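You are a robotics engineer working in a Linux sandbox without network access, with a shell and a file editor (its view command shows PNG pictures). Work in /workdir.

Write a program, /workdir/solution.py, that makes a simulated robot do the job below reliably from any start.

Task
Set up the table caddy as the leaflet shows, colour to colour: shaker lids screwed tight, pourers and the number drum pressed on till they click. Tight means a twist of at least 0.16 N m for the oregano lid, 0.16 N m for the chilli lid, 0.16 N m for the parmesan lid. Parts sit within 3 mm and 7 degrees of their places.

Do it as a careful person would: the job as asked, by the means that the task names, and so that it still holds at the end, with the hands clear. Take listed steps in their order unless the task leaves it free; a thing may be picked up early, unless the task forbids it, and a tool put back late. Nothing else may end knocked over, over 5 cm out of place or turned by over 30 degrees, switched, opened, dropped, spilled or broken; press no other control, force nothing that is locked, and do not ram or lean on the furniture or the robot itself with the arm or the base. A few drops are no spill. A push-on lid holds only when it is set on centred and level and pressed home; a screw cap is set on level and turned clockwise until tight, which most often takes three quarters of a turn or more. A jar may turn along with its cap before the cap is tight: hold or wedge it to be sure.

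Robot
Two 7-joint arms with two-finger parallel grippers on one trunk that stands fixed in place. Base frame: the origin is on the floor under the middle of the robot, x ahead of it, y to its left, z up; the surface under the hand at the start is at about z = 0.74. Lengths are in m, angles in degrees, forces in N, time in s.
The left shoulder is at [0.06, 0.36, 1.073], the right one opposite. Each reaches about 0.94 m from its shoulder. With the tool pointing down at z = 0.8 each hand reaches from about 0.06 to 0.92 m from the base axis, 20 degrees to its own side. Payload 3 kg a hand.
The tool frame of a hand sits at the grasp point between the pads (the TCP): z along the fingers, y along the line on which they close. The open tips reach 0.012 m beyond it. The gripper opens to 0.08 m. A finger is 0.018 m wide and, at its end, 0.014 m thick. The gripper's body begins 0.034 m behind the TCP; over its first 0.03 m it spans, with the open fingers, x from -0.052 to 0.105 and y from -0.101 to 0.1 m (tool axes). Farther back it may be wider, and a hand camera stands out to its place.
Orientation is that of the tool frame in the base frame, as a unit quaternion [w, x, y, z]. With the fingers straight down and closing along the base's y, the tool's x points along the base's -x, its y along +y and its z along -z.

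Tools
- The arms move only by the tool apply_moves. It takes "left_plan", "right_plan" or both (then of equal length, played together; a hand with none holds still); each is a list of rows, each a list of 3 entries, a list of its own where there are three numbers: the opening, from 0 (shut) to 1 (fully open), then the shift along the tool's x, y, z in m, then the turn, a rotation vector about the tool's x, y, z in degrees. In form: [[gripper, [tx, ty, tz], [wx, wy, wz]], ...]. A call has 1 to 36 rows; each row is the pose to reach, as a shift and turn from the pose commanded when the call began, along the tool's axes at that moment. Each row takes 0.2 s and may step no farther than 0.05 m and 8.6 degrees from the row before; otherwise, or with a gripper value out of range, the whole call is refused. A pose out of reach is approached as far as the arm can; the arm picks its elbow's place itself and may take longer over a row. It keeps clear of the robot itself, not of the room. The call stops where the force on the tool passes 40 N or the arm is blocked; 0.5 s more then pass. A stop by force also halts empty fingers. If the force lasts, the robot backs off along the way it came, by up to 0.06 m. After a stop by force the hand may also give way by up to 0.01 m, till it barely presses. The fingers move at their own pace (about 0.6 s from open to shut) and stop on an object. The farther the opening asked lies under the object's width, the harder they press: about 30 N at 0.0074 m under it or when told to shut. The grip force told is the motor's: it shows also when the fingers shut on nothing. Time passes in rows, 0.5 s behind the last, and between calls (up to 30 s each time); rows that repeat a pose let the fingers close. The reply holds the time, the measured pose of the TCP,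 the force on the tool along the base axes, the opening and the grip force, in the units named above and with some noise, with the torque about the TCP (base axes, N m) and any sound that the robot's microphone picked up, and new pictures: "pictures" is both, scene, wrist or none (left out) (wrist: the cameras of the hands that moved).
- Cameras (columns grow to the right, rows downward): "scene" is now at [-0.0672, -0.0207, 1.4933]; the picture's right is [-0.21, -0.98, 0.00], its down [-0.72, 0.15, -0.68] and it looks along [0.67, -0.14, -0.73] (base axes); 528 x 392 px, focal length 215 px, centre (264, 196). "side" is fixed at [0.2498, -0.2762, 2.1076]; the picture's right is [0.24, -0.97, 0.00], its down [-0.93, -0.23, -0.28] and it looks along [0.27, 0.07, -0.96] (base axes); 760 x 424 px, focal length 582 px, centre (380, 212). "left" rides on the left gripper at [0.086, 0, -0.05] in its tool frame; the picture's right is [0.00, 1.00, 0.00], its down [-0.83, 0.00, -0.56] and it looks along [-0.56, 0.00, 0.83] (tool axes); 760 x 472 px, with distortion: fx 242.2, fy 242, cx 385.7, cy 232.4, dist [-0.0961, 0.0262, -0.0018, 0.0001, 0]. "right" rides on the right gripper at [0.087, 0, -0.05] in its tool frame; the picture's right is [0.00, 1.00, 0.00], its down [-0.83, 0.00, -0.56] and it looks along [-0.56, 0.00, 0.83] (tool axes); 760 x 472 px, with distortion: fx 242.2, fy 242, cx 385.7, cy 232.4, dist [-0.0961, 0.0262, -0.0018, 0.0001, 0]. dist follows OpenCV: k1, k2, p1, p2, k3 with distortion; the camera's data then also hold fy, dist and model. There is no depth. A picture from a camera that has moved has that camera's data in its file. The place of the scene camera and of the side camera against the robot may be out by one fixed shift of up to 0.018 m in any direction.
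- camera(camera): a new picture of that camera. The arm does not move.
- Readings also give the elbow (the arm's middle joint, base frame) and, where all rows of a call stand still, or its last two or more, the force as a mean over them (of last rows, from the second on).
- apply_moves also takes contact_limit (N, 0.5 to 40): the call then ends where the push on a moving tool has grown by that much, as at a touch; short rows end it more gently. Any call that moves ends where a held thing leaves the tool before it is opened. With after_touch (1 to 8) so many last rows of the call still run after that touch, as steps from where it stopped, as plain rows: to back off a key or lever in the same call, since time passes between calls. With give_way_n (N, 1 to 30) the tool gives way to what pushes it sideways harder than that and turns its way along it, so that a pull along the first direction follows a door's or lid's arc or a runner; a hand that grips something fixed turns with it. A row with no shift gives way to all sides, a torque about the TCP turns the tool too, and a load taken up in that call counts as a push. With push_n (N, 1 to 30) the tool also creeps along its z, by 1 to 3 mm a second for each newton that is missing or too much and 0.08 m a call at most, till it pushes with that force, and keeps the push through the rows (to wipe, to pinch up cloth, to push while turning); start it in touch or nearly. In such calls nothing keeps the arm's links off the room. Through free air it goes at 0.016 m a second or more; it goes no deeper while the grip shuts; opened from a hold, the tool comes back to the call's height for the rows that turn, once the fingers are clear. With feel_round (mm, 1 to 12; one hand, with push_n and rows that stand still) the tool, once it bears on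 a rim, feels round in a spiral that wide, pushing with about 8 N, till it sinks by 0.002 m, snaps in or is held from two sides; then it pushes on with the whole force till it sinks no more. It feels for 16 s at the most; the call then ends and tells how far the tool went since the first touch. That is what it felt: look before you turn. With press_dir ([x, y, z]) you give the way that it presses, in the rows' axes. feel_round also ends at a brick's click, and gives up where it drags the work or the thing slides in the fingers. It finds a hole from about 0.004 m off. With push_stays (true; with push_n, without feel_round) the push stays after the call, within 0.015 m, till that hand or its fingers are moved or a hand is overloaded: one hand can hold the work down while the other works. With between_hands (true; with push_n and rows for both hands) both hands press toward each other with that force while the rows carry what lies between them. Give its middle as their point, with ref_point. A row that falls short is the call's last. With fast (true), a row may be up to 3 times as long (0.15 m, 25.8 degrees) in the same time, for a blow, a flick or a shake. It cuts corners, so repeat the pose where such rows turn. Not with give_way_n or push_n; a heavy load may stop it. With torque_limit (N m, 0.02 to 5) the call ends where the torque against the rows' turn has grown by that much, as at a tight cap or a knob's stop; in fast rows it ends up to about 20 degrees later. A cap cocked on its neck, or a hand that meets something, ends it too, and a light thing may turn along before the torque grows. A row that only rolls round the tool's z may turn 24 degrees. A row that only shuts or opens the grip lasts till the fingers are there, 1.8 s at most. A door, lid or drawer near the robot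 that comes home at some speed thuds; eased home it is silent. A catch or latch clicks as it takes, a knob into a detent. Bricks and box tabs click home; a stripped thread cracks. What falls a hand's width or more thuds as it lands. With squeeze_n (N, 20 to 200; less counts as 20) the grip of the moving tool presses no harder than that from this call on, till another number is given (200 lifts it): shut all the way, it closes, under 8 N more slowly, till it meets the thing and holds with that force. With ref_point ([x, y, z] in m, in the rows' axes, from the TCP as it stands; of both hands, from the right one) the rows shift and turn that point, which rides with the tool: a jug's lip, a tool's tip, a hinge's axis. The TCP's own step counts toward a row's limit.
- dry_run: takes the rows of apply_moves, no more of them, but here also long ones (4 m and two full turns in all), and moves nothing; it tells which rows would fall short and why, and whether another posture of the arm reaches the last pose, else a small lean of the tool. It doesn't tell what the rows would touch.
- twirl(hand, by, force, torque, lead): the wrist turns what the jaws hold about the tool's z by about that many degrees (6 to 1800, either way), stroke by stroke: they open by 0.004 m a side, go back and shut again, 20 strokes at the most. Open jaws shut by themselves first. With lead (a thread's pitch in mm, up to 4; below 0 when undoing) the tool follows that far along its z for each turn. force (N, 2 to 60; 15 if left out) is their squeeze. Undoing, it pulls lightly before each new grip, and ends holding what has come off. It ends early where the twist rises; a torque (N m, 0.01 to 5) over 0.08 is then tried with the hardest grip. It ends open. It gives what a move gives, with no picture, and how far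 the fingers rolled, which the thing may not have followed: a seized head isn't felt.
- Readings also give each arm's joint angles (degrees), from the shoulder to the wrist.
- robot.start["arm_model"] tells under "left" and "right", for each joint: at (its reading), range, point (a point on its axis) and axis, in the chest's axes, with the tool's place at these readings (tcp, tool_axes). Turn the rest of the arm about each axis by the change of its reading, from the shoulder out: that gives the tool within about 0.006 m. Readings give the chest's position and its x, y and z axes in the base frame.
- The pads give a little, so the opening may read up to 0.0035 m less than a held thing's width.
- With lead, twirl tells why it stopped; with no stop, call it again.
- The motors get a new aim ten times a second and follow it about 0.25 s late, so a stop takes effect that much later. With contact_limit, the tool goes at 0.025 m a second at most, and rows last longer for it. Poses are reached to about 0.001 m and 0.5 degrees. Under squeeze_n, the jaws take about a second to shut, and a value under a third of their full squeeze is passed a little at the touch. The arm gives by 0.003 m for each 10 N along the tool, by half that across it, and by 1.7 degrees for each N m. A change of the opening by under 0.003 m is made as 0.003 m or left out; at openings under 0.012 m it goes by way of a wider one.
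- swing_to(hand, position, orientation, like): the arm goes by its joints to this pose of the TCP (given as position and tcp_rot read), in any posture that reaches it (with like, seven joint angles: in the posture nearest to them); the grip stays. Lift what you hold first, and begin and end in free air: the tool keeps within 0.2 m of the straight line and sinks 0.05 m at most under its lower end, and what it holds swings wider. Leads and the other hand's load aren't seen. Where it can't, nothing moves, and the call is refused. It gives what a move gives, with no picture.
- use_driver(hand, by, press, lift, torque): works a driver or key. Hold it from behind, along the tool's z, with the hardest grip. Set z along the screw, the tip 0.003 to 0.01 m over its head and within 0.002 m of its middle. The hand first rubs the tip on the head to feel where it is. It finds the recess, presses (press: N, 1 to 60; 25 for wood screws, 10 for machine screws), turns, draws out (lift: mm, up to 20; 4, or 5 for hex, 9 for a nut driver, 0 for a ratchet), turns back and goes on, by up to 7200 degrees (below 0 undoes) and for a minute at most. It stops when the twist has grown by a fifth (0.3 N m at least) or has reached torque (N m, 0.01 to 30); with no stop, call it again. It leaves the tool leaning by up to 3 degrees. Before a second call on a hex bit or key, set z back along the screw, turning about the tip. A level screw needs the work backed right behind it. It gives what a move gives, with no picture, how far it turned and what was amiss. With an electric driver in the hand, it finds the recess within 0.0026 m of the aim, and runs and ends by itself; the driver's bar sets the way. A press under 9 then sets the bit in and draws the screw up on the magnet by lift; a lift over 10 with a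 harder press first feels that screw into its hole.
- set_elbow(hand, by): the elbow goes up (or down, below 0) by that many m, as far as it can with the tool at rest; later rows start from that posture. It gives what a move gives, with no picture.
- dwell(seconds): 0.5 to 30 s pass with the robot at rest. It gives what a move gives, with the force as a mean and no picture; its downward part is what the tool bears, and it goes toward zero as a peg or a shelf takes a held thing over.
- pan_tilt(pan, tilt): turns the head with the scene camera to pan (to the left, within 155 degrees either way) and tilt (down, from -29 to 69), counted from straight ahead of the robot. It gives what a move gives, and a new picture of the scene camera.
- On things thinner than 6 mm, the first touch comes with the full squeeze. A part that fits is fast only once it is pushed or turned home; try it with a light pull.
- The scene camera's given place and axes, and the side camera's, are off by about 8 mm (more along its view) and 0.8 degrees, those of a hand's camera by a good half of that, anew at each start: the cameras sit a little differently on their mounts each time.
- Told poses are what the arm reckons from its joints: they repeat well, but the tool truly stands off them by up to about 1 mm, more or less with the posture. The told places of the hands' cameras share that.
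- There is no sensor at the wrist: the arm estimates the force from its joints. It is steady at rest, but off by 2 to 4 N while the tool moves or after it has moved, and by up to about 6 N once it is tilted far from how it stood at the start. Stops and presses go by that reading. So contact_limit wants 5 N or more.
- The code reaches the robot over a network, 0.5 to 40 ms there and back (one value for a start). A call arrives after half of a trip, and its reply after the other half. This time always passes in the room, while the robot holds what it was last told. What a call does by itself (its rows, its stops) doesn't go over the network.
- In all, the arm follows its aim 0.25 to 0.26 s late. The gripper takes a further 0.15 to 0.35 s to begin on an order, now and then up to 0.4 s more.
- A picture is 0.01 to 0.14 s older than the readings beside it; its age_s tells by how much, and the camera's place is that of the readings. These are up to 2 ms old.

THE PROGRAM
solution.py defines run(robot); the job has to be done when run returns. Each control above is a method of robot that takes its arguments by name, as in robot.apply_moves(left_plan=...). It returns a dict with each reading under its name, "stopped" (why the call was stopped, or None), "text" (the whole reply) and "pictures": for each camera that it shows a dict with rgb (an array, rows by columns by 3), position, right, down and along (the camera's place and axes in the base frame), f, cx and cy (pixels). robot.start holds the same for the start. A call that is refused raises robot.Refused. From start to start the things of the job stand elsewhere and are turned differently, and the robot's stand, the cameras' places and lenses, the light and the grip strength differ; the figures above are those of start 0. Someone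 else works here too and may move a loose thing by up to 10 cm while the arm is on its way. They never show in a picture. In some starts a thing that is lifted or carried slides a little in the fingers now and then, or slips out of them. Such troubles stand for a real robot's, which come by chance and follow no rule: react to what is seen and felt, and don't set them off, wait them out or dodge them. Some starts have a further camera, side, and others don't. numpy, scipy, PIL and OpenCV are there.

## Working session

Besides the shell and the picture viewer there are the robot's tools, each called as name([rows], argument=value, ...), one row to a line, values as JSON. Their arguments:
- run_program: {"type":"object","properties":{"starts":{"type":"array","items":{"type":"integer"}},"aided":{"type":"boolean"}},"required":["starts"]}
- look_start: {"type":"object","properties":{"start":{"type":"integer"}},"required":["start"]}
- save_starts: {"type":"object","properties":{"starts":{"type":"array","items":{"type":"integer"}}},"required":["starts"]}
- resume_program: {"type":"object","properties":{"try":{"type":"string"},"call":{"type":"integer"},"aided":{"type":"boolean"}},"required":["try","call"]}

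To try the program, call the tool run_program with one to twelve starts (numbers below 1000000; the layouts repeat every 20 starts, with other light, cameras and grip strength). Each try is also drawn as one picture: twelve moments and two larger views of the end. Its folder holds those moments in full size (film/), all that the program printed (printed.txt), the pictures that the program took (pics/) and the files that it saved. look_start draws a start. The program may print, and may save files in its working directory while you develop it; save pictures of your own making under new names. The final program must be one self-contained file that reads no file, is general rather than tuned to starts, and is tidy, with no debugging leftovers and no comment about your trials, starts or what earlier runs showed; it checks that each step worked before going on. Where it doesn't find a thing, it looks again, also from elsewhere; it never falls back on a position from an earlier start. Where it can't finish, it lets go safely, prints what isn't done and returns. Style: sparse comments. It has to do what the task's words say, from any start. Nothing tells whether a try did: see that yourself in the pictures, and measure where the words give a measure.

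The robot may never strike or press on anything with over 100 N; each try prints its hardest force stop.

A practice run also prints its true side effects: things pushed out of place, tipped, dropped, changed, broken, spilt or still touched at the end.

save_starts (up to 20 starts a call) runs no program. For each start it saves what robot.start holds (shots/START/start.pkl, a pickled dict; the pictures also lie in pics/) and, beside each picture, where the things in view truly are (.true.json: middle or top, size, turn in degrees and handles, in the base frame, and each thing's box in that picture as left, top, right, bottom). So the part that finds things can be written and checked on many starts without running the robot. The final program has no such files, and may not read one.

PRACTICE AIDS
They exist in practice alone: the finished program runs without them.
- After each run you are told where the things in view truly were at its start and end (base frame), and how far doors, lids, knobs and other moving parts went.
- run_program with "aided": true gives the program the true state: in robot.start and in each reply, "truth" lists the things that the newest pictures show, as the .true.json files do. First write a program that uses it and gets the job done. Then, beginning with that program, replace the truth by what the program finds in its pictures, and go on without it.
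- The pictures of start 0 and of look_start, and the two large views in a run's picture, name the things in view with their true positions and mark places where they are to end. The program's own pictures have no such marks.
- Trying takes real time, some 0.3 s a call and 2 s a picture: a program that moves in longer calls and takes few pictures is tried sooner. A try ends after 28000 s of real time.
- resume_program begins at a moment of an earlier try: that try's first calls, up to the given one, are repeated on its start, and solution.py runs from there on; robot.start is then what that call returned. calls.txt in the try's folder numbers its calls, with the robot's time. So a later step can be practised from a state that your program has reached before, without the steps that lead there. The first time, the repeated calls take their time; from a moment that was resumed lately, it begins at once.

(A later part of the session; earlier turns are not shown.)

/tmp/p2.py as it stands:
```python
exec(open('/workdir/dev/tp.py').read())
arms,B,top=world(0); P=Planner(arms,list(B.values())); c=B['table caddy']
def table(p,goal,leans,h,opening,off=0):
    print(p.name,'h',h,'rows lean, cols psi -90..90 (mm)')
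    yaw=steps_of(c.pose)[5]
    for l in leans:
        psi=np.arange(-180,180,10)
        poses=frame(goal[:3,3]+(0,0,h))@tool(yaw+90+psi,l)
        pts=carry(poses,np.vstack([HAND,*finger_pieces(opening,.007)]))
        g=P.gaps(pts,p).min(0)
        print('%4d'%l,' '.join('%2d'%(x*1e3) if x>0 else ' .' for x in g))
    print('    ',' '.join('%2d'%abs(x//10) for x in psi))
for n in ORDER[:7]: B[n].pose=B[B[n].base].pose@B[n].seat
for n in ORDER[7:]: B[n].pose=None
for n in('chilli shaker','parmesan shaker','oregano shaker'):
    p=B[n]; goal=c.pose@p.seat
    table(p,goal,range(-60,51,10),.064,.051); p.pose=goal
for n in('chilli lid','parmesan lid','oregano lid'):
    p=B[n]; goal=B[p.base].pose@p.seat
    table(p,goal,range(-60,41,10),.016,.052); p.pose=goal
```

```bash
cd /workdir; wc -l src/*.py; cat src/p4.py
```

```text
  394 src/p1.py
  301 src/p2.py
  530 src/p3.py
  697 src/p4.py
 1922 total


# ---------------------------------------------------------------- the scene

LOAD_SIGMA = (0.004, 0.0006, 0.004, 0, 5, 0)  # how far a held part may slide, along and about the tool's axes
CADDY_SIGMA = (0.01, 0.01, 0, 0, 0, 3)  # how far the caddy may be from where a search finds it
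MOUNT_SIGMA = (0.004, 0.004, 0.01, 0.6, 0.6, 0.6)  # how far a wrist camera may be from its told place
SURE, LIKELY = 0.5, 0.36  # scores of a match


class Scene:
    """Where everything is, kept up to date from the wrist pictures."""

    def __init__(self):
        self.parts = make_parts()
        self.caddy, self.leaflet = Caddy(self.parts), Leaflet()
        self.bodies = {body.name: body for body in (self.caddy, self.leaflet, *self.parts.values())}
        self.table = None

    def others(self, body):
        return [other for other in self.bodies.values() if other is not body and other.pose is not None]

    def seek(self, body, views, **area):
        """The score of the best resting pose of a body in the views, and that pose."""
        return max((find(body, views, self.others(body), tilt, self.table, **area) for tilt in body.tilts),
                   key=lambda item: item[0])

    def find_caddy(self, views):
        """Finds the caddy, with whatever sits in it. The first find also calibrates the camera roughly."""
        caddy, last = self.caddy, self.caddy.pose
        loose = [body for body in self.others(caddy) if not body.placed]
        for pose in (find(caddy, some, loose, 0, self.table)[1] for some in (views, views[-1:])):
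            if pose is not None and last is None:
                caddy.pose = pose
                if self.calibrate(views) > 0.6:
                    return True
                caddy.pose, views[0].camera.mount = None, views[0].camera.told_mount
            elif pose is not None:
                self.shift(caddy, pose)
                fit = self.measure(caddy, views, CADDY_SIGMA, reaches=(14, 10, 6, 3))
                self.shift(caddy, fit.pose if fit.share > 0.3 else last)
                if fit.share > 0.3:
                    return True
        return False

    def find_leaflet(self, views):
        """Finds the leaflet, which stands somewhere behind the caddy and faces the robot."""
        for view in views:
            view.hide([self.caddy])
        matcher = Matcher(self.leaflet, views, self.leaflet.stance(0))
        behind = frame(self.caddy.pose[:3, 3] + (0.33, 0, 0), (0, 0, -90))
        rough = [matcher.search(behind, (0.06, 0.1), 6, rounds=1, count=1000) for _ in range(4)]
        poses = np.array([matcher.search(pose, (0.01, 0.04), 3, rounds=5) for pose in rough])
        self.leaflet.pose = poses[matcher.rate(poses).argmax()]

    def find_parts(self, views):
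        """Finds the plainest parts first, since each find rules out look-alikes of the rest."""
        for least, part in product((0.65, SURE, LIKELY), self.parts.values()):
            if part.pose is None:
                score, pose = self.seek(part, views)
                part.pose = pose if score > least else None

    def goal(self, part):
        return self.bodies[part.base].pose @ part.seat

    def shift(self, body, pose):
        """Moves a body along with all that sits on it."""
        for part in self.parts.values():
            if part.placed and part.base == body.name:
                self.shift(part, pose @ inverse(body.pose) @ part.pose)
        body.pose = pose

    def mask(self, body, views):
        """Hides whatever may stand in front of the body. Gives the share of it that stays in sight."""
        corners = carry(body.pose, body.key.corners())
        for view in views:
            eye = view.pose[:3, 3]
            reach = np.linalg.norm(body.centre() - eye) + body.radius
            view.hide([other for other in self.others(body)
                       if np.linalg.norm(other.centre() - eye) < reach and not (body.placed and other.name == body.base)
                       and carry(other.pose, other.corners)[:, 2].max() > corners[:, 2].min() + 0.004])
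        return max(view.lookup(corners)[2].mean() for view in views)

    def measure(self, body, views, sigma, **options):
        if not views:
            return Fit(body.pose, 0, 0, 0)
        self.mask(body, views)
        return align(body, body.pose, views, sigma, **options)

    def calibrate(self, views):
        """Corrects the cameras' places on the hands and the caddy's pose. Gives how well its views then agree."""
        for _ in range(2):
            fit = self.measure(self.caddy, views, CADDY_SIGMA, reaches=(14, 10, 6, 3, 2), mount=MOUNT_SIGMA)
            self.caddy.pose = fit.pose
        return fit.share

    def confirm(self, part, views, least_sight=0.4):
        """Checks a loose part's place, and finds it nearby if it has been moved. False if it is gone."""
        if self.mask(part, views) < least_sight:
            return True
        found = Matcher(part, views, part.pose).settle(part.pose)
        for pose in [part.tipped(tilt) for tilt in part.tilts if 1 < abs(tilt - tilt_of(part.pose)) < 45]:
            other = Matcher(part, views, pose).settle(pose)
            found = other if other[0] > found[0] + 0.04 else found
        if found[0] < SURE:
            other = self.seek(part, views, centre=part.centre()[:2], reach=(0.15, 0.15))
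            found = other if other[0] > max(found[0] + 0.1, LIKELY + 0.05) else found
        if found[0] > LIKELY - 0.04:
            part.pose = found[1]
        return part.pose is found[1]

    def confirm_around(self, part, views):
        """Checks the places of the loose parts near this one."""
        for other in self.others(part):
            if other.loose and np.linalg.norm(other.centre() - part.centre()) < 0.25:
                self.confirm(other, views, 0.8)

    def shows(self, part, views):
        """Whether the views show a placed part in its place."""
        fit = self.measure(part, views, (0.002, 0.002, 0.002, 0, 0, 0), reaches=(4, 2))
        return fit.traced > 20 and max(fit.share, Matcher(part, views).rate(fit.pose[None])[0]) > 0.45

    def track_caddy(self, views):
        """Follows small moves of the caddy."""
        fit = self.measure(self.caddy, views, (0.001, 0.001, 0.0005, 0, 0, 0.3))
        if fit.traced > 40 and fit.share < 0.85:
            wide = self.measure(self.caddy, views, (0.008, 0.008, 0.0005, 0, 0, 3), reaches=(16, 10, 6, 3, 2))
            if wide.share > 0.7 and wide.close > 1.1 * fit.close + 10:
                fit = wide
        if fit.share > 0.5:
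            fit.pose[2, 3] = np.clip(fit.pose[2, 3], TABLE - 0.001, TABLE + 0.001)
            self.shift(self.caddy, fit.pose)
        elif fit.traced > 100 and fit.share < 0.35:
            raise Trouble("the caddy isn't where it was")

    def track_base(self, part, views):
        self.track_caddy(views)
        base = self.bodies[part.base]
        if base is not self.caddy:
            sigma = (0.0002, 0.0002, 0, 0.5, 0.5, 0) if base.kind == "post" else (0.0005, 0.0005, 0, 0, 0, 0)
            fit = self.measure(base, views, sigma, reaches=(4, 2))
            if fit.share < 0.4 and base.kind != "post":
                wide = self.measure(base, views, (0.004, 0.004, 0, 0, 0, 0), reaches=(12, 7, 4, 2))
                fit = wide if wide.share > max(0.5, fit.share + 0.15) and wide.traced > 60 else fit
            if fit.share > 0.37:
                base.pose = fit.pose

    def load_in_view(self, arm, view, guess, reaches):
        """Where the view shows the held part, in the tool frame."""
        arm.load.pose = view.hand @ guess
        fit = self.measure(arm.load, [view], LOAD_SIGMA, pivot=view.hand, reaches=reaches)
        return fit._replace(pose=inverse(view.hand) @ fit.pose)

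    def track_load(self, arm, view):
        """Follows a slide of the held part by comparing the view with the one from when it was gripped."""
        part = arm.load
        fit = self.load_in_view(arm, view, arm.seen.pose, (3, 2))
        if fit.share < 0.8 * arm.seen.share:
            wide = self.load_in_view(arm, view, arm.seen.pose, (16, 10, 6, 3, 2))
            if wide.share > fit.share + 0.2:
                fit = wide
        grasp = fit.pose @ inverse(arm.seen.pose) @ arm.grasp
        moved = np.linalg.norm(carry(grasp, part.corners) - carry(arm.grasp, part.corners), axis=1).max()
        if moved > 0.0015 and fit.share > 0.7 * arm.seen.share:
            arm.grasp, arm.seen = grasp, fit
        part.pose = view.hand @ arm.grasp


# ---------------------------------------------------------------- the job

THREAD_TURN, THREAD_DEPTH, LAST_STROKE = 540, 0.0045, 45
# Viewpoints of the left hand, mirrored for the right: (x, y, z, heading, lean) and (heading, lean, distance).
WIDE_LOOKS = (0.4, 0.3, 1.05, 0, 0), (0.58, 0.08, 1.08, 0, -10), (0.66, 0.38, 1.06, -60, 0)
CADDY_LOOKS = (-30, -15, 0.27), (-100, -10, 0.28), (40, 0, 0.29), (-30, 15, 0.34), (-50, 45, 0.38)


class Outdated(Trouble):
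    """Things aren't where they were when the move was planned."""


def probes(part):
    """Offsets on a hexagonal grid, the likeliest first; the cameras judge x less well than y."""
    spacing, count = (0.001, 33) if part.kind == "post" else (0.0014, 19)
    grid = np.array([(i + j / 2, j * 0.866, 0) for i in range(-5, 6) for j in range(-3, 4)])
    return spacing * grid[np.argsort(np.hypot(grid[:, 0] + 0.01, 1.4 * grid[:, 1]))][:count]


class Job:
    def __init__(self, robot):
        self.robot = robot
        self.arms = [Arm(robot, "right"), Arm(robot, "left")]
        self.scene = Scene()
        self.planner = Planner(self.arms, self.scene.bodies)
        self.done = set()

    # Getting about

    def travel(self, arm, end, above=0.06):
        """Takes the hand over the things to a pose straight above end."""
        for other in self.arms if end is not arm.rest else []:
            if other is not arm and not other.load:
                self.park(other)
        route = self.planner.route(arm, arm.station, end, arm.load, arm.grasp, above)
        route = route or not arm.load and self.planner.detour(arm, end, above)
        if not route:
            raise Trouble("no clear route")
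        lift, stations = route
        if lift > 0.003:
            arm.rise(lift, hold=0)
        for station in stations:
            if arm.load and not arm.holds_load():
                raise Trouble("it slipped")
            arm.swing(station)

    def park(self, arm):
        if np.linalg.norm(arm.pose[:3, 3] - arm.rest.pose[:3, 3]) > 0.04:
            self.travel(arm, arm.rest, 0)

    def look_from(self, arm, poses):
        """A list with the view from the easiest of these poses; empty if none can be reached."""
        costs, joints = self.planner.postures(arm, poses, self.planner.crowding(poses, arm.opening, None))
        for k in np.argsort(costs + 0.2 * np.linalg.norm(joints - arm.joints, axis=1))[:3]:
            station = Station(poses[k], joints[k])
            if costs[k] < IN_THE_WAY and self.planner.route(arm, arm.station, station, above=0):
                self.travel(arm, station, 0)
                return [arm.look()]
        return []

    def look_at(self, arm, spot, headings, lean, distance):
        focus = carry(arm.camera.mount, np.array([[0, 0, distance]]))[0]
        return self.look_from(arm, frame(spot) @ tool(headings, lean) @ frame(-focus))

    def look_down_on(self, spot, headings=np.arange(-90, 91, 30), lean=0, distance=0.33):
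        for arm in sorted(self.arms, key=lambda arm: -arm.sign * spot[1]):
            views = self.look_at(arm, spot, headings, lean, distance)
            if views:
                return views
        return []

    def look_over_caddy(self):
        """From straight above, the parts hide the least of its edges."""
        centre = self.scene.caddy.centre()
        return self.look_down_on(centre, np.arange(0, 360, 30), -30, 0.38) or self.look_down_on(centre)

    # Finding things

    def look_round(self, least):
        """Finds the caddy and calibrates the wrist cameras on it, till their views agree to least. Gives the views."""
        scene, caddy, views = self.scene, self.scene.caddy, []
        caddy.pose = None
        for arm in self.arms:
            side, wide = arm.sign, []
            arm.camera.mount = arm.camera.told_mount
            for x, y, z, heading, lean in WIDE_LOOKS:
                wide += self.look_from(arm, frame([(x, y * side, z)]) @ tool(heading * side, lean))
            arm.camera.balance_on_table(wide)
            views += wide
            scene.table = table_top(views)
            if caddy.pose is None:
                self.find_caddy(views)
            scene.find_leaflet(views)
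            for heading, lean, distance in CADDY_LOOKS:
                views += self.look_at(arm, caddy.centre(), np.array([0, -12, 12]) + heading * side, lean, distance)
            if scene.calibrate(views) < least:
                raise Trouble("the views of the caddy don't agree")
        return views

    def survey(self):
        """Finds everything on the table."""
        self.arms[1].swing(self.arms[1].rest)
        for least in (0.72, 0.62, 0.5):
            try:
                views = self.look_round(least)
                break
            except Trouble as trouble:
                print(f"survey: {trouble}")
        else:
            raise Trouble("the cameras can't be calibrated on the caddy")
        self.scene.find_leaflet(views)
        self.scene.find_parts(views)
        for part in self.scene.parts.values():
            if part.pose is None:
                self.hunt(part)

    def find_caddy(self, views):
        """Finds the caddy in these views, or else in further ones."""
        places = [(0.6, y, TABLE + 0.33) for y in (0.2, -0.2, 0)]
        while not self.scene.find_caddy(views):
            if not places:
                raise Trouble("the caddy can't be found")
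            views = views + self.look_from(self.arms[0], frame([places.pop()]) @ tool(0, -10))

    def check_caddy(self):
        """Looks at the caddy from above and makes sure of its place."""
        views = self.look_over_caddy()
        try:
            self.scene.track_caddy(views)
        except Trouble:
            self.find_caddy(views)
            views = self.look_over_caddy()
            self.scene.track_caddy(views)
        return views

    def hunt(self, part, least=LIKELY):
        """Looks for a part, upright or fallen, from one place after another, beginning where it last was."""
        spots = [(x, y, TABLE) for x in (0.42, 0.68) for y in (-0.42, -0.15, 0.1, 0.35)]
        if part.pose is not None:
            last = np.r_[part.centre()[:2], TABLE]
            spots = [last, last] + sorted(spots, key=lambda spot: np.linalg.norm(spot - last))
        part.pose, part.tilts, views, best = None, {*part.tilts, 0, 90}, [], (least, None)
        for spot, headings in zip(spots, cycle(((-30, 0, 30), (-90, -60, 60, 90)))):
< truncated lines 318-385 >
...   """Works out how the part sits between the fingers that have just closed on it."""
        view = arm.look()
        held = inverse(view.hand) @ part.pose
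        held[:3] = Rotation.align_vectors([(0, 1, 0)], [held[:3, :3] @ grip[:3, 1]])[0].as_matrix() @ held[:3]
        held[1, 3] -= (held @ grip)[1, 3]
        part.pose = view.hand @ held
        fit = self.scene.measure(part, [view], (0.0005, 0.0005, 0.0003, 0, 0, 0), reaches=(4, 2))
        arm.load, arm.grasp = part, inverse(view.hand) @ fit.pose
        arm.seen = self.scene.load_in_view(arm, view, arm.grasp, (3, 2))
        arm.seen = self.scene.load_in_view(arm, view, arm.seen.pose, (3, 2))

    def check_load(self, arm):
        """Makes sure that the part is still held, and gives the view that shows how."""
        if abs(arm.width - arm.load.width) > 0.008:
            raise Trouble("it slipped")
        view = arm.look()
        self.scene.track_load(arm, view)
        return view

    def hand_for(self, arm, pose, near):
        """The hand's pose that brings the held part to pose, turned about its axis to come closest to near."""
        wish = inverse(pose) @ near @ arm.grasp
        angle = np.degrees(np.arctan2(wish[1, 0] - wish[0, 1], wish[0, 0] + wish[1, 1]))
        if arm.load.turns:
            angle = round(angle * arm.load.turns / 360) * 360 / arm.load.turns
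        return pose @ spin(angle) @ inverse(arm.grasp)

    def lower(self, arm, target, past=0.01):
        """Goes down toward target, and so far past it, till it touches. Gives the hand's height over target."""
        goal = up(-past) @ target
        arm.follow(line(arm.aim, goal, 0.003) + [goal], contact_limit=7)
        height = arm.pose[2, 3] - target[2, 3]
        arm.aim = up(height) @ target
        return height

    def release(self, arm, play):
        part = arm.load
        part.pose = arm.pose @ arm.grasp
        arm.load = arm.grasp = None
        arm.set_fingers(part.width + play)
        return max(0, carry(part.pose, part.corners)[:, 2].max() - arm.pose[2, 3]) + 0.025

    def set_down(self, arm, station, pose):
        """Puts the held part on the table."""
        part = arm.load
        self.travel(arm, station)
        if not arm.holds_load():
            raise Trouble("it slipped")
        self.scene.track_load(arm, arm.look())
        target = self.hand_for(arm, pose, station.pose)
        arm.move(up(0.04) @ target, hold=0)
        self.lower(arm, target, 0.05)
        clear = self.release(arm, PICK_PLAY)
        part.pose = pose
        part.tilts = {*part.tilts, round(tilt_of(pose))}
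        arm.rise(clear)

    def seat(self, plan):
        """Puts the held part into or onto its base, trying neighbouring spots where it lands on the rim."""
        arm, part, scene = plan.arm, plan.arm.load, self.scene
        self.travel(arm, plan.end, part.entry + 0.05)
        views = [self.check_load(arm)]
        scene.track_caddy(views)
        arm.move(up(part.entry + 0.012) @ self.hand_for(arm, scene.goal(part), plan.end.pose))
        for offset in probes(part):
            scene.track_base(part, views + [self.check_load(arm)])
            views = []
            target = self.hand_for(arm, scene.goal(part), plan.end.pose)
            across = target[:3, 1] * (1, 1, 0)
            target = frame(offset[0] * np.cross((0, 0, 1), across) + offset[1] * across) @ target
            arm.move(up(part.entry + 0.004) @ target, hold=0)
            height = self.lower(arm, target)
            if not -0.006 < height < part.entry + 0.006:
                raise Trouble(f"the {part.base} isn't where it was")
            if height < 0.75 * part.entry and self.press_home(arm, target):
                break
            arm.move(up(part.entry + 0.01) @ target)
        else:
            if part.dropped and part.kind in ("lid", "drum"):
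                self.turn_over(arm)
            raise Trouble("it won't go in")
        clear = self.release(arm, RELEASE_PLAY)
        part.pose, part.placed, part.progress = scene.goal(part), True, ([0], [0])
        arm.rise(clear)
        if not self.review(part, [arm.look()]):
            raise Trouble("it didn't stay in its place")

    def turn_over(self, giver):
        """Passes a part that has landed upside down to the other hand, which sets it down the right way up."""
        part, taker = giver.load, next(arm for arm in self.arms if arm is not giver)
        offer, take, berth, rest = self.planner.hand_over(giver, taker, self.scene.table)
        flip, grip = up(part.height) @ pitch(180), inverse(offer.pose @ giver.grasp) @ take.pose
        self.travel(giver, offer, 0)
        self.check_load(giver)
        back = frame((0, 0.1 * taker.sign, 0))
        self.travel(taker, take._replace(pose=back @ part.pose @ grip), 0)
        self.check_load(giver)
        taker.move(back @ part.pose @ grip, part.width + PICK_PLAY)
        taker.move(part.pose @ grip, step=0.005, contact_limit=12)
        self.close(taker, part)
        self.release(giver, PICK_PLAY)
        part.pose, taker.origin = part.pose @ flip, (berth, rest)
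        self.take_over(taker, part, inverse(flip) @ grip)
        giver.move(inverse(back) @ giver.aim)
        self.set_down(taker, berth, rest)

    def press_home(self, arm, target):
        """Pushes a part that has entered its place the rest of the way. Tells whether it got there."""
        if arm.load.kind in ("pourer", "drum"):
            for force in (26, 30):
                if not arm.clicked:
                    arm.push([arm.aim] * 8, force)
            return arm.clicked
        if arm.pose[2, 3] - target[2, 3] > 0.003:
            arm.push([arm.aim] * 6, 12)
        return arm.pose[2, 3] - target[2, 3] < 0.45 * arm.load.entry

    def reach_lid(self, lid):
        """Takes a hand over the lid. Gives it, the end of its stroke as seen from the lid, and the stroke's angle."""
        plan, angle = self.planner.stroke(lid)
        if not angle:
            raise Trouble("no room to turn it")
        self.travel(plan.arm, plan.start, 0.05)
        plan.arm.set_fingers(TIP_OPENING)
        return plan.arm, frame(-lid.pose[:3, 3]) @ plan.end.pose, angle

    def screw(self, lid):
        """Turns the lid with the fingertips on its top; their push keeps the shaker from turning along."""
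        arm, offset, widest = self.reach_lid(lid)
        views = [arm.look()]
        self.scene.track_caddy(views)
        fit = self.scene.measure(lid, views, (0.002, 0.002, 0, 0, 0, 0))
        axis = frame((fit.pose if fit.share > 0.35 else lid.pose)[:3, 3])
        (turns, depths), top, stalled = lid.progress, None, False
        arm.move(up(0.012) @ axis @ spin(widest) @ offset, hold=0)
        for _ in range(3 * THREAD_TURN // min(widest, LAST_STROKE)):
            start = axis @ spin(widest if turns[-1] + widest < THREAD_TURN + 20 else min(widest, LAST_STROKE)) @ offset
            reached = arm.rub(start, axis @ offset, 30)
            turns.append(turns[-1] + np.linalg.norm(steps_of(inverse(start) @ reached)[3:]))
            if top is None:
                before, after = THREAD_DEPTH * ramp(np.array(turns[-2:]), 0, THREAD_TURN)
                top = reached[2, 3] + depths[-1] + after - before
            depths.append(top - reached[2, 3])
            lid.pose = up(depths[-2] - depths[-1]) @ lid.pose
            stalled = turns[-1] > THREAD_TURN + 80 and depths[-1] - np.interp(turns[-1] - 120, turns, depths) < 0.00045
            if stalled:
                break
        arm.rise(0.03)
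        if not stalled or max(depths) < THREAD_DEPTH - 0.0006:
            raise Trouble("it didn't screw down")
        lid.tight = True

    def straighten(self, lid):
        """Makes sure that the shaker stands upright; one that leans is drawn back by its lid."""
        for _ in range(4):
            views = self.check_caddy()
            lid.pose = up(-THREAD_DEPTH) @ self.scene.goal(lid)
            fit = self.scene.measure(lid, views, (0.006, 0.006, 0, 0, 0, 0), reaches=(10, 6, 3, 2))
            if fit.share < 0.35 or np.linalg.norm((fit.pose - lid.pose)[:2, 3]) < 0.004:
                return
            arm, offset, angle = self.reach_lid(lid)
            start, end = (frame(pose[:3, 3] + (0, 0, 0.005)) @ spin(angle) @ offset for pose in (fit.pose, lid.pose))
            arm.move(up(0.012) @ start, hold=0)
            arm.rub(start, end, 12)
            arm.rise(0.03)
        raise Trouble("the shaker stands askew")

    # The steps of the job

    def clear_away(self, part, shun):
        plan = self.planner.aside(part, self.scene.table, shun)
        rest = plan.end.pose @ inverse(plan.start.pose) @ part.pose
        self.pick(part, plan)
        self.set_down(plan.arm, plan.end, rest)
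        raise Outdated()

    def make_room(self, caddy):
        """Moves parts that would get hemmed in, and draws the caddy nearer if its far side lacks room."""
        planner = self.planner
        plan = planner.caddy_move()
        goal, blockers = caddy.pose, []
        if plan:
            goal = plan.end.pose @ inverse(plan.start.pose) @ caddy.pose
            swept = planner.gaps(carry(np.array(line(caddy.pose, goal, 0.01)), caddy.key.skin()), [caddy])
            blockers = [body for body, gap in swept.items() if gap.min() < 0.006 and body.loose]
            for station in (plan.start, plan.end):
                blockers += planner.in_the_way(plan.arm, station, RIM_WIDTH + PICK_PLAY, caddy)
        for blocker in blockers or planner.hemmed_in(goal):
            self.clear_away(blocker, carry(goal, caddy.key.skin()))
        if plan:
            self.draw_caddy(plan, goal)

    def draw_caddy(self, plan, goal):
        arm, caddy, opening = plan.arm, self.scene.caddy, RIM_WIDTH + PICK_PLAY
        grip = inverse(caddy.pose) @ plan.start.pose
        self.travel(arm, plan.start, 0.08)
        arm.set_fingers(opening)
        self.scene.track_caddy([arm.look()])
        arm.move(up(0.02) @ caddy.pose @ grip, hold=0)
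        arm.move(caddy.pose @ grip, step=0.005, contact_limit=12)
        arm.set_fingers(0)
        arm.follow(line(arm.aim, plan.end.pose, 0.005, 3))
        caddy.pose = goal
        arm.set_fingers(opening)
        arm.rise(0.06)
        self.check_caddy()

    def install(self, part):
        """Takes the part to its place, by way of the table if it has to be gripped anew."""
        scene = self.scene
        if not part.placed:
            if part.pose is None:
                self.hunt(part)
            if part.pose is None:
                raise Trouble("it can't be found")
            plan, final = self.planner.transfer(part, scene.goal(part), scene.table)
            for station, play in ((plan.start, PICK_PLAY), (plan.end, RELEASE_PLAY)):
                for blocker in self.planner.in_the_way(plan.arm, station, plan.width + play, part):
                    wrist = plan.arm.chain.links(station.joints[None])[0, -5:]
                    self.clear_away(blocker, np.vstack([station.pose[:3, 3], wrist]))
            if final and part.base == scene.caddy.name and tilt_of(plan.end.pose) < 140:
                # Leaning so far, the hand won't see the caddy when it gets there.
                scene.track_caddy(self.look_at(plan.arm, scene.caddy.centre(), np.arange(-90, 91, 30), -10, 0.3))
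            rest = plan.end.pose @ inverse(plan.start.pose) @ part.pose
            self.pick(part, plan)
            if not final:
                self.set_down(plan.arm, plan.end, rest)
                part.relayed = True
                raise Outdated()
            self.seat(plan)
        if part.kind == "lid":
            if not part.tight:
                self.screw(part)
            self.straighten(part)
        self.done.add(part.name)

    def inspect(self, caddy):
        """Looks over all that has been placed."""
        views = self.check_caddy()
        for arm in self.arms:
            views += self.look_at(arm, caddy.centre() + (0, 0, 0.05), -arm.sign * np.array([45, 60, 75]), 10, 0.35)
        placed = [part for part in self.scene.parts.values() if part.placed]
        for part in placed:
            if not any(other.base == part.name for other in placed):
                self.review(part, views)

    def let_go(self, arm):
        """Puts what a hand holds back where it came from, or else straight down."""
        try:
            if arm.holds_load():
                self.set_down(arm, *arm.origin)
        except Trouble:
            if arm.holds_load():
                drop = carry(arm.pose @ arm.grasp, arm.load.corners)[:, 2].min() - TABLE
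                self.lower(arm, up(-drop) @ arm.aim)
                arm.rise(self.release(arm, PICK_PLAY))

    def recover(self, body):
        """Frees the hands, and looks for the caddy, for the body and for whatever they have lost."""
        doubtful = {body} if body.loose else set()
        for arm in self.arms:
            self.let_go(arm)
            if arm.load:
                doubtful.add(arm.load)
                arm.load.dropped = True
                self.release(arm, PICK_PLAY)
        views = self.check_caddy()
        if body.placed:
            self.review(body, views)
        for part in doubtful:
            self.hunt(part)

    def attempt(self, step, body):
        """Runs a step till it works, or has failed four times."""
        failures, failed = 0, any(arm.load for arm in self.arms)
        for _ in range(14):
            try:
                if failed:
                    self.recover(body)
                    failed = False
                if failures < 4:
                    step(body)
                return
            except Outdated:
                pass
            except Exception as trouble:
                print(f"{body.name}: {trouble}")
                self.planner.note_mishap()
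                failures, failed = failures + 1, True
        print(f"{body.name}: things keep turning up elsewhere")

    def run(self):
        self.survey()
        self.attempt(self.make_room, self.scene.caddy)
        for _ in range(2):
            for part in map(self.scene.parts.get, ORDER):
                if part.name not in self.done and part.base in (self.scene.caddy.name, *self.done):
                    self.attempt(self.install, part)
            self.attempt(self.inspect, self.scene.caddy)
            if len(self.done) == len(ORDER):
                return

    def finish(self):
        for step, arm in product((self.let_go, self.park), self.arms):
            try:
                step(arm)
            except Exception as trouble:
                print(f"{arm.side} arm: {trouble}")


def run(robot):
    job = Job(robot)
    try:
        job.run()
    except Exception as trouble:
        print(f"Stopped: {trouble}")
    job.finish()
    missing = [name for name in ORDER if name not in job.done]
    print("Not done: " + ", ".join(missing) if missing else "The caddy is set up.")
```

```bash
cd /workdir; sed -n 312,392p src/p4.py
```

```text
            views = views[-2:] + self.look_down_on(spot + RANDOM.uniform(-0.03, 0.03, 3) * (1, 1, 0), headings)
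            if len(views) > 1:
                best = max(best, self.scene.seek(part, views), key=lambda item: item[0])
            if best[1] is not None and best[0] > SURE:
                break
        part.pose = best[1]

    def review(self, part, views):
        """Tells whether a placed part is in its place. One that isn't seen there is looked for on the table."""
        if not self.scene.shows(part, views) and not self.scene.shows(part, self.look_down_on(part.centre())):
            place = part.pose
            self.hunt(part, SURE)
            if part.pose is None:
                part.pose = place
            else:
                part.placed = part.tight = False
                self.done.discard(part.name)
        return part.placed

    # Handling

    def pick(self, part, plan):
        arm, scene = plan.arm, self.scene
        planned, grip = part.pose, inverse(part.pose) @ plan.start.pose
        lying = tilt_of(planned) > 45
        part.width, opening = plan.width, plan.width + PICK_PLAY
        clear = carry(planned, part.corners)[:, 2].max() + 0.02 - plan.start.pose[2, 3]
        self.travel(arm, plan.start, clear + 0.05)
        views = []
        for low in (False, True):
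            if low:
                arm.set_fingers(opening)
                arm.move(up(clear) @ part.pose @ grip)
            views.append(arm.look())
            if not scene.confirm(part, views[-1:]) and not part.faint:
                self.hunt(part)
                part.faint = part.pose is not None and np.linalg.norm((part.pose - planned)[:3, 3]) < 0.01
                raise Outdated()
            scene.confirm_around(part, views[-1:])
            moved = np.linalg.norm(carry(part.pose, part.corners) - carry(planned, part.corners), axis=1).max()
            if moved > 0.03 or abs(tilt_of(part.pose) - tilt_of(planned)) > 5:
                raise Outdated()
            station = plan.start._replace(pose=part.pose @ grip)
            room = self.planner.least_gap(carry(station.pose[None], hand_points(opening)), [part])[0]
            if room < -0.001 or self.planner.in_the_way(arm, station, opening, part):
                raise Outdated()
        sigma = (0.002, 0.002, 0.0005, 0, 0, 2 * (lying or part.turns > 0))
        fit = scene.measure(part, views, sigma, pivot=frame(part.centre()), reaches=(4, 2))
        part.pose = fit.pose if fit.share > 0.35 else part.pose
        part.pose = up(planned[2, 3] - part.pose[2, 3]) @ part.pose
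        target = part.pose @ grip
        if np.linalg.norm((target - arm.aim)[:2, 3]) > 0.003:
            arm.move(up(clear) @ target, hold=0)
        arm.move(target, step=0.005, contact_limit=12)
        self.close(arm, part)
        arm.origin = plan.start._replace(pose=target), part.pose
        self.take_over(arm, part, grip)

    def close(self, arm, part):
        arm.set_fingers(0)
        arm.move(arm.aim)
        if abs(arm.width - part.width) > 0.005:
            arm.set_fingers(part.width + PICK_PLAY)
            part.faint = False
            raise Trouble("it isn't between the fingers as planned")

    def take_over(self, arm, part, grip):
        """Works out how the part sits between the fingers that have just closed on it."""
        view = arm.look()
        held = inverse(view.hand) @ part.pose
        held[:3] = Rotation.align_vectors([(0, 1, 0)], [held[:3, :3] @ grip[:3, 1]])[0].as_matrix() @ held[:3]
        held[1, 3] -= (held @ grip)[1, 3]
        part.pose = view.hand @ held
        fit = self.scene.measure(part, [view], (0.0005, 0.0005, 0.0003, 0, 0, 0), reaches=(4, 2))
        arm.load, arm.grasp = part, inverse(view.hand) @ fit.pose
        arm.seen = self.scene.load_in_view(arm, view, arm.grasp, (3, 2))
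        arm.seen = self.scene.load_in_view(arm, view, arm.seen.pose, (3, 2))

    def check_load(self, arm):
        """Makes sure that the part is still held, and gives the view that shows how."""
        if abs(arm.width - arm.load.width) > 0.008:
```

```bash
cd /workdir; cat src/p2.py
```

```text
# ---------------------------------------------------------------- vision

GRID, EDGE_WEIGHT = 0.005, 0.15
SWELL = 0.6  # by how many pixels blur and shading may make a whole outline look wider or narrower
TABLE_COLOUR = np.array([0.87, 1, 1.11])
HUES = {  # hue, how far it may be off, least saturation
    "red": (2, 12, 0.3), "wood": (28, 11, 0.25), "yellow": (50, 9, 0.35),
    "green": (135, 35, 0.18), "blue": (219, 14, 0.33), "purple": (292, 28, 0.25),
    "olive": (80, 22, 0.04), "rust": (11, 11, 0.12), "cream": (51, 11, 0.06),
}
TINTS = [*HUES, "white", "table", "filled", "light"]


def classify(rgb, balance):
    """How well each colour fits each tint, from 0 to 1."""
    even = (rgb * balance + 4).astype(np.float32)
    hue, colourful, _ = np.moveaxis(cv2.cvtColor(even.reshape(1, -1, 3), cv2.COLOR_RGB2HSV).reshape(even.shape), -1, 0)
    fit = {}
    for name, (middle, width, least) in HUES.items():
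        off_hue = abs((hue - middle + 180) % 360 - 180)
        fit[name] = ramp(off_hue, width * 1.3, width * 0.7) * ramp(colourful, least, least + 0.15)
    cool = np.log(even[..., 2] / even[..., 0])
    level = ramp(abs(np.log(even[..., 1] ** 2 / even[..., 0] / even[..., 2]) - 0.03), 0.2, 0.1)
    burnt = ramp(rgb.max(-1), 244, 252) * ramp(colourful, 0.35, 0.25)
    table = ramp(cool, 0.09, 0.19) * ramp(cool, 0.5, 0.4) * level
    white = ramp(cool, 0.19, 0.09) * ramp(cool, -0.4, -0.25) * level
    fit["table"] = np.maximum(table, 0.6 * burnt)
    fit["white"] = white * (1 - burnt) + np.minimum(white + 0.1, 0.5) * burnt
    fit["filled"] = (1 - table) * (1 - 0.5 * burnt)
    fit["light"] = np.log(even[..., 0]) / np.log(300)
    return np.stack([fit[name] for name in TINTS])


class Camera:
    """A wrist camera: its lens, its mount on the hand and its colour cast."""

    def __init__(self, picture, hand):
        self.focal = np.array([picture["f"], picture.get("fy", picture["f"])], np.float32)
        self.middle = np.array([picture["cx"], picture["cy"]], np.float32)
        self.bend = np.array(picture.get("dist", np.zeros(5)), np.float32)
        self.mount = self.told_mount = inverse(hand) @ self.told(picture)
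        self.balance = self.palette = None

    @staticmethod
    def told(picture):
        return frame_along(picture["position"], [picture["right"], picture["down"], picture["along"]])

    def pixels(self, local):
        depth = np.maximum(local[..., 2], 0.1 * abs(local[..., :2]).max(-1) + 1e-6)
        x, y = local[..., 0] / depth, local[..., 1] / depth
        k1, k2, p1, p2, k3 = self.bend
        r = np.minimum(x * x + y * y, 6)
        gain = 1 + r * (k1 + r * (k2 + r * k3))
        bent = [x * gain + 2 * p1 * x * y + p2 * (r + 2 * x * x), y * gain + p1 * (r + 2 * y * y) + 2 * p2 * x * y]
        return np.stack(bent, -1) * self.focal + self.middle

    def balance_on_table(self, views):
        grid = np.stack(np.meshgrid(np.arange(0.45, 0.8, 0.005), np.arange(-0.45, 0.4, 0.005), [TABLE]), -1)
        colours = []
        for view in views:
            row, column, inside = view.lookup(grid.reshape(-1, 3))
            colours.append(view.rgb[row[inside], column[inside]])
        colours = np.vstack(colours).astype(float)
        colours = colours[(colours.max(1) < 245) & (colours[:, 1] > 60) & (colours[:, 2] > 0.9 * colours[:, 0])]
        self.balance = TABLE_COLOUR / np.median(colours / colours[:, 1:2], 0)
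        cube = np.stack(np.meshgrid(*[np.arange(64) * 4 + 1.5] * 3, indexing="ij"), -1).reshape(-1, 3)
        self.palette = (255 * classify(cube, self.balance)).astype(np.uint8)


class View:
    """One wrist picture, with the pose and the opening of the hand that took it."""

    def __init__(self, camera, picture, position, opening):
        self.camera, self.opening, self.rgb = camera, opening, np.ascontiguousarray(picture["rgb"])
        self.hand = camera.told(picture) @ inverse(camera.told_mount)
        self.hand[:3, 3] = position
        coarse = (cv2.GaussianBlur(self.rgb, (3, 3), 0.7) >> 2).astype(np.int32)
        self.shades = coarse[..., 0] << 12 | coarse[..., 1] << 6 | coarse[..., 2]
        self.clear = np.ones(self.shades.shape, np.uint8)
        self.hide([])

    @property
    def pose(self):
        return self.hand @ self.camera.mount

    def project(self, points):
        return self.camera.pixels(carry(inverse(self.pose).astype(points.dtype), points))

    def lookup(self, points):
        """Row and column of each point, and whether it is in plain sight."""
        pixels = np.rint(self.project(points)).astype(np.int32)
        row, column = (np.clip(pixels[..., 1 - k], 0, self.shades.shape[k] - 1) for k in (0, 1))
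        return row, column, (row == pixels[..., 1]) & (column == pixels[..., 0]) & (self.clear[row, column] > 0)

    def tint(self, points, tints):
        row, column, seen = self.lookup(points)
        return self.camera.palette[tints, self.shades[row, column]] / np.float32(255), seen

    def hide(self, bodies):
        """Masks out the hand and the given bodies."""
        self.clear[:] = 0
        self.clear[4:-4, 4:-4] = 1
        front = PALM[0][PALM[0][:, 2] > -0.035]
        strips = [front[abs(front[:, 1] - y) < 0.03] for y in np.arange(-0.08, 0.09, 0.04)]
        pieces = finger_pieces(self.opening, 0.01) + [np.vstack([strip, strip * (1, 1, 2)]) for strip in strips]
        outlines = [self.project(carry(self.hand, piece)) for piece in pieces]
        for body in bodies:
            local = carry(inverse(self.pose) @ body.pose, body.corners)
            if local[:, 2].max() > 0.02:
                outlines.append(self.camera.pixels(local[local[:, 2] > 0]))
        for outline in outlines:
            hull = cv2.convexHull(np.rint(outline).astype(np.int32))
            cv2.fillConvexPoly(self.clear, hull, 0)
            cv2.polylines(self.clear, [hull], True, 0, 5)


class Matcher:
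    """Rates poses of a body by how well the pictures show its tints there."""

    def __init__(self, body, views, rest=None):
        marks = body.marks() + ([body.surround(rest)] if rest is not None else [])
        self.body, self.views = body, views
        self.tints = np.concatenate([[TINTS.index(tint)] * len(points) for tint, points, _ in marks])
        self.points, self.normals = (np.vstack([mark[k] for mark in marks]).astype(np.float32) for k in (1, 2))
        groups = (self.tints[:, None] == np.unique(self.tints)).astype(np.float32)
        self.groups = groups / groups.sum(0)

    def rate(self, poses):
        """Scores from 0 to 1."""
        poses = poses.astype(np.float32)
        points = carry(poses, self.points)
        normals = self.normals @ np.swapaxes(poses[:, :3, :3], 1, 2)
        agree = shown = 0
        for view in self.views:
            ray = view.pose[:3, 3].astype(np.float32) - points
            distance = np.sqrt((ray * ray).sum(-1))
            value, seen = view.tint(points, self.tints)
            facing = np.maximum((ray * normals).sum(-1) / distance - 0.1, 0)
            weight = seen * facing * np.minimum(0.3 / distance, 1.5) ** 2
            agree, shown = agree + (weight * value) @ self.groups, shown + weight @ self.groups
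        fits = (agree + 0.4 * 0.015) / (shown + 0.015)
        return np.exp(np.log(fits + 0.01).mean(1))

    def search(self, pose, shifts, turn, heading=0, rounds=4, count=200):
        """Cross-entropy search over shifts along and across a heading, and over turns about the vertical."""
        pivot = frame(carry(pose, self.body.heart)[0], (0, 0, heading))
        middle, spread = np.zeros(6), np.array([*shifts, 0, 0, 0, turn])
        for _ in range(rounds):
            tries = np.vstack([middle, middle + spread * RANDOM.standard_normal((count, 6))])
            poses = pivot @ frame(tries[:, :3], tries[:, 3:]) @ inverse(pivot) @ pose
            scores = self.rate(poses)
            best = np.argsort(-scores)[:count // 12]
            middle, spread = tries[best[0]], 0.2 * spread + 0.7 * tries[best].std(0)
        return poses[best[0]]

    def settle(self, pose):
        """Fits a resting pose to the edges. The score then counts both tints and edges."""
        turning = 4 if self.body.turns or tilt_of(pose) > 45 else 0
        pivot = frame(carry(pose, self.body.heart)[0])
        fit = align(self.body, pose, self.views, (0.004, 0.004, 0, 0, 0, turning), pivot, reaches=(6, 3))
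        return np.sqrt(self.rate(fit.pose[None])[0] * (fit.close + 2) / (fit.traced + 10)), fit.pose


def plane(height, centre=(0.58, -0.05), reach=(0.4, 0.75)):
    xs, ys = (np.arange(c - r, c + r, GRID) for c, r in zip(centre, reach))
    return np.stack(np.meshgrid(xs, ys, [height], indexing="ij"), -1)[:, :, 0].astype(np.float32)


def evidence(views, grid, tint):
    """How strongly the views agree on the tint at each point of the grid."""
    agree = shown = 0
    for view in views:
        value, seen = view.tint(grid, TINTS.index(tint))
        weight = seen / ((grid - view.pose[:3, 3]) ** 2).sum(-1)
        agree, shown = agree + weight * value, shown + weight
    return agree / (shown + 2)


def table_top(views):
    """The outline of the table top."""
    grid = plane(TABLE)
    bare = (gaussian_filter(evidence(views, grid, "table"), 2) > 0.5).astype(np.uint8)
    _, labels, stats, _ = cv2.connectedComponentsWithStats(bare)
    return cv2.convexHull(grid[labels == 1 + stats[1:, cv2.CC_STAT_AREA].argmax()][:, :2].copy())


def inside(outline, spot):
    return cv2.pointPolygonTest(outline, (float(spot[0]), float(spot[1])), True)


def find(body, views, others, tilt, table, **area):
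    """The score of the best pose of the body at rest on the table, and that pose."""
    for view in views:
        view.hide(others)
    rest, lying = body.stance(tilt), tilt % 180 > 0
    grid = plane(carry(rest, body.heart)[0, 2], **area)
    on_top = np.zeros(grid.shape[:2], np.uint8)
    cv2.fillConvexPoly(on_top, np.rint((table[:, 0, ::-1] - grid[0, 0, 1::-1]) / GRID).astype(np.int32), 1)
    strength = gaussian_filter(on_top * evidence(views, grid, body.key.side), max(2, body.radius / 0.01))
    peaks = np.argwhere((strength == maximum_filter(strength, 7)) & (strength > 0.05))
    spots = [grid[i, j] * (1, 1, 0) for i, j in sorted(peaks, key=lambda peak: -strength[tuple(peak)])]
    spots = [spot for spot in spots if all(other.gap(spot + (0, 0, TABLE + 0.008))[0] > 0.005 for other in others)]
    headings = np.arange(0, 180 if body.turns == 2 else 360, 10) if lying or body.turns else np.zeros(1)
    spread = np.array([body.height / 4, 0.005, 0] if lying else [max(0.012, body.radius / 4)] * 2 + [0])
    found = 0, None
    for spot in spots[:8]:
        near = sorted(views, key=lambda view: np.linalg.norm(view.pose[:3, 3] - spot - (0, 0, TABLE))
                      + 0.2 * (not view.lookup(spot[None] + (0, 0, TABLE + 0.03))[2][0]))[:6]
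        matcher = Matcher(body, near, rest)
        shifts = spread * RANDOM.standard_normal((len(headings), 400 // len(headings) + 20, 3))
        poses = frame(spot) @ spin(headings)[:, None] @ frame(shifts) @ rest
        scores = matcher.rate(poses.reshape(-1, 4, 4)).reshape(poses.shape[:2])
        best = scores.max(1)
        tops = np.flatnonzero(best == maximum_filter(best, 9, mode="wrap"))
        for k in sorted(tops, key=lambda k: -best[k])[:3]:
            if best[k] > max(0.25, 0.6 * found[0]):
                start, turn = poses[k, scores[k].argmax()], 5 * (len(headings) > 1)
                score, pose = matcher.settle(matcher.search(start, 0.7 * spread[:2], turn, headings[k], count=120))
                if score > found[0] and inside(table, pose[:2, 3]) > 0:
                    found = score, pose
    return found


def trace(body, pose, view, reach):
    """Finds the body's outline within reach pixels: model points, edge pixels and edge normals."""
    pieces = list(body.outline(carry(inverse(pose), view.pose[:3, 3])[0]))
    tints = np.concatenate([np.full(len(piece[1]), TINTS.index(piece[0])) for piece in pieces])
    points, tangents, outward = (np.vstack([piece[k] for piece in pieces]) for k in (1, 2, 3))
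    pixels, ahead, beyond = (view.project(carry(pose, points + 1e-4 * way)) for way in (0, tangents, outward))
    along = unit(ahead - pixels)
    across = along[:, ::-1] * (1, -1)
    across *= np.sign(((beyond - pixels) * across).sum(1))[:, None]
    seen = view.lookup(carry(pose, points))[2]
    if not seen.any():
        return points[seen], pixels[seen], across[seen], 0
    tints, points, pixels, along, across = (item[seen] for item in (tints, points, pixels, along, across))

    offsets = np.arange(-reach - 4, reach + 4.1, 0.5)
    line = pixels[:, None] + offsets[:, None] * across[:, None]
    colours = sum(cv2.remap(view.rgb, (line + k * along[:, None]).astype(np.float32), None, cv2.INTER_LINEAR,
                            borderMode=cv2.BORDER_REPLICATE).astype(np.float32) for k in (-1, 0, 1)) / 3
    index = np.arange(len(points))
    fall = -gaussian_filter1d(classify(colours, view.camera.balance)[tints, index], 2, axis=1, order=1)
    fall /= np.where(tints == TINTS.index("light"), 0.002, 0.05)[:, None]
    rough = (np.minimum(fall, 3 + fall / 10) * (1 - 0.4 * (offsets / (reach + 4)) ** 2))[:, 8:-8].argmax(1) + 8

    # The colour change itself places the edge more exactly than the tint does.
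    change = colours[index, rough + 5] - colours[index, rough - 5]
    slope = gaussian_filter1d((colours * unit(change)[:, None]).sum(2), 1.6, axis=1, order=1)
    window = rough[:, None] + np.arange(-4, 5)
    peak = window[index, slope[index[:, None], window].argmax(1)]
    left, top, right = (slope[index, peak + k] for k in (-1, 0, 1))
    offset = offsets[peak] + 0.25 * (left - right) / np.minimum(left - 2 * top + right, -1e-6)
    good = (fall[index, rough] > 1) & (top >= np.maximum(left, right)) & (top > 1) & (abs(offset) < reach)
    return points[good], (pixels + offset[:, None] * across)[good], across[good], len(points)


Fit = namedtuple("Fit", "pose traced close share")


def align(body, pose, views, sigma, pivot=None, reaches=(6, 3, 2), mount=None):
    """Fits a pose to the edges in the views. sigma: how far it may be off, along and about pivot's axes.

    With mount, the same six figures for the cameras' places on the hands, which are then corrected too.
    """
    pivot = frame(pose[:3, 3]) if pivot is None else pivot
    mounts = {view.camera: view.camera.mount for view in views if mount}
    sigma = np.array([sigma] + [mount] * len(mounts), float)
    free = np.flatnonzero(sigma)

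    def placed(state):
        steps = np.zeros(sigma.shape)
        steps.flat[free] = state * sigma.flat[free]
        change, *slips = frame(steps[:, :3], steps[:, 3:])
        for (camera, first), slip in zip(mounts.items(), slips):
            camera.mount = first @ slip
        return pivot @ change @ inverse(pivot) @ pose

    def misses(state):
        now = placed(state)
        return np.concatenate([((view.project(carry(now, points)) - pixels) * across).sum(1)
                               for view, (points, pixels, across, _) in zip(views, edges)])

    state = np.zeros(len(free))
    for reach in reaches:
        now = placed(state)
        edges = [trace(body, now, view, reach) for view in views]
        miss = misses(state)
        slopes = np.stack([(misses(state + 1e-3 * way) - miss) / 1e-3 for way in np.eye(len(free))], 1)
        slopes = np.c_[slopes, np.full(len(miss), SWELL)]
        step = np.zeros(len(free) + 1)
        for scale in np.geomspace(reach, max(0.4, reach / 6), 6):
            weight = EDGE_WEIGHT / (1 + ((miss + slopes @ step) / scale) ** 2) ** 2
            normal = slopes.T @ (weight[:, None] * slopes) + np.eye(len(step))
            step = -np.linalg.solve(normal, slopes.T @ (weight * miss) + np.r_[state, 0])
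        state = state + step[:-1]
    close = int((abs(misses(state)) < 1).sum())
    traced = sum(edge[3] for edge in edges)
    return Fit(placed(state), traced, close, close / max(1, traced))
```

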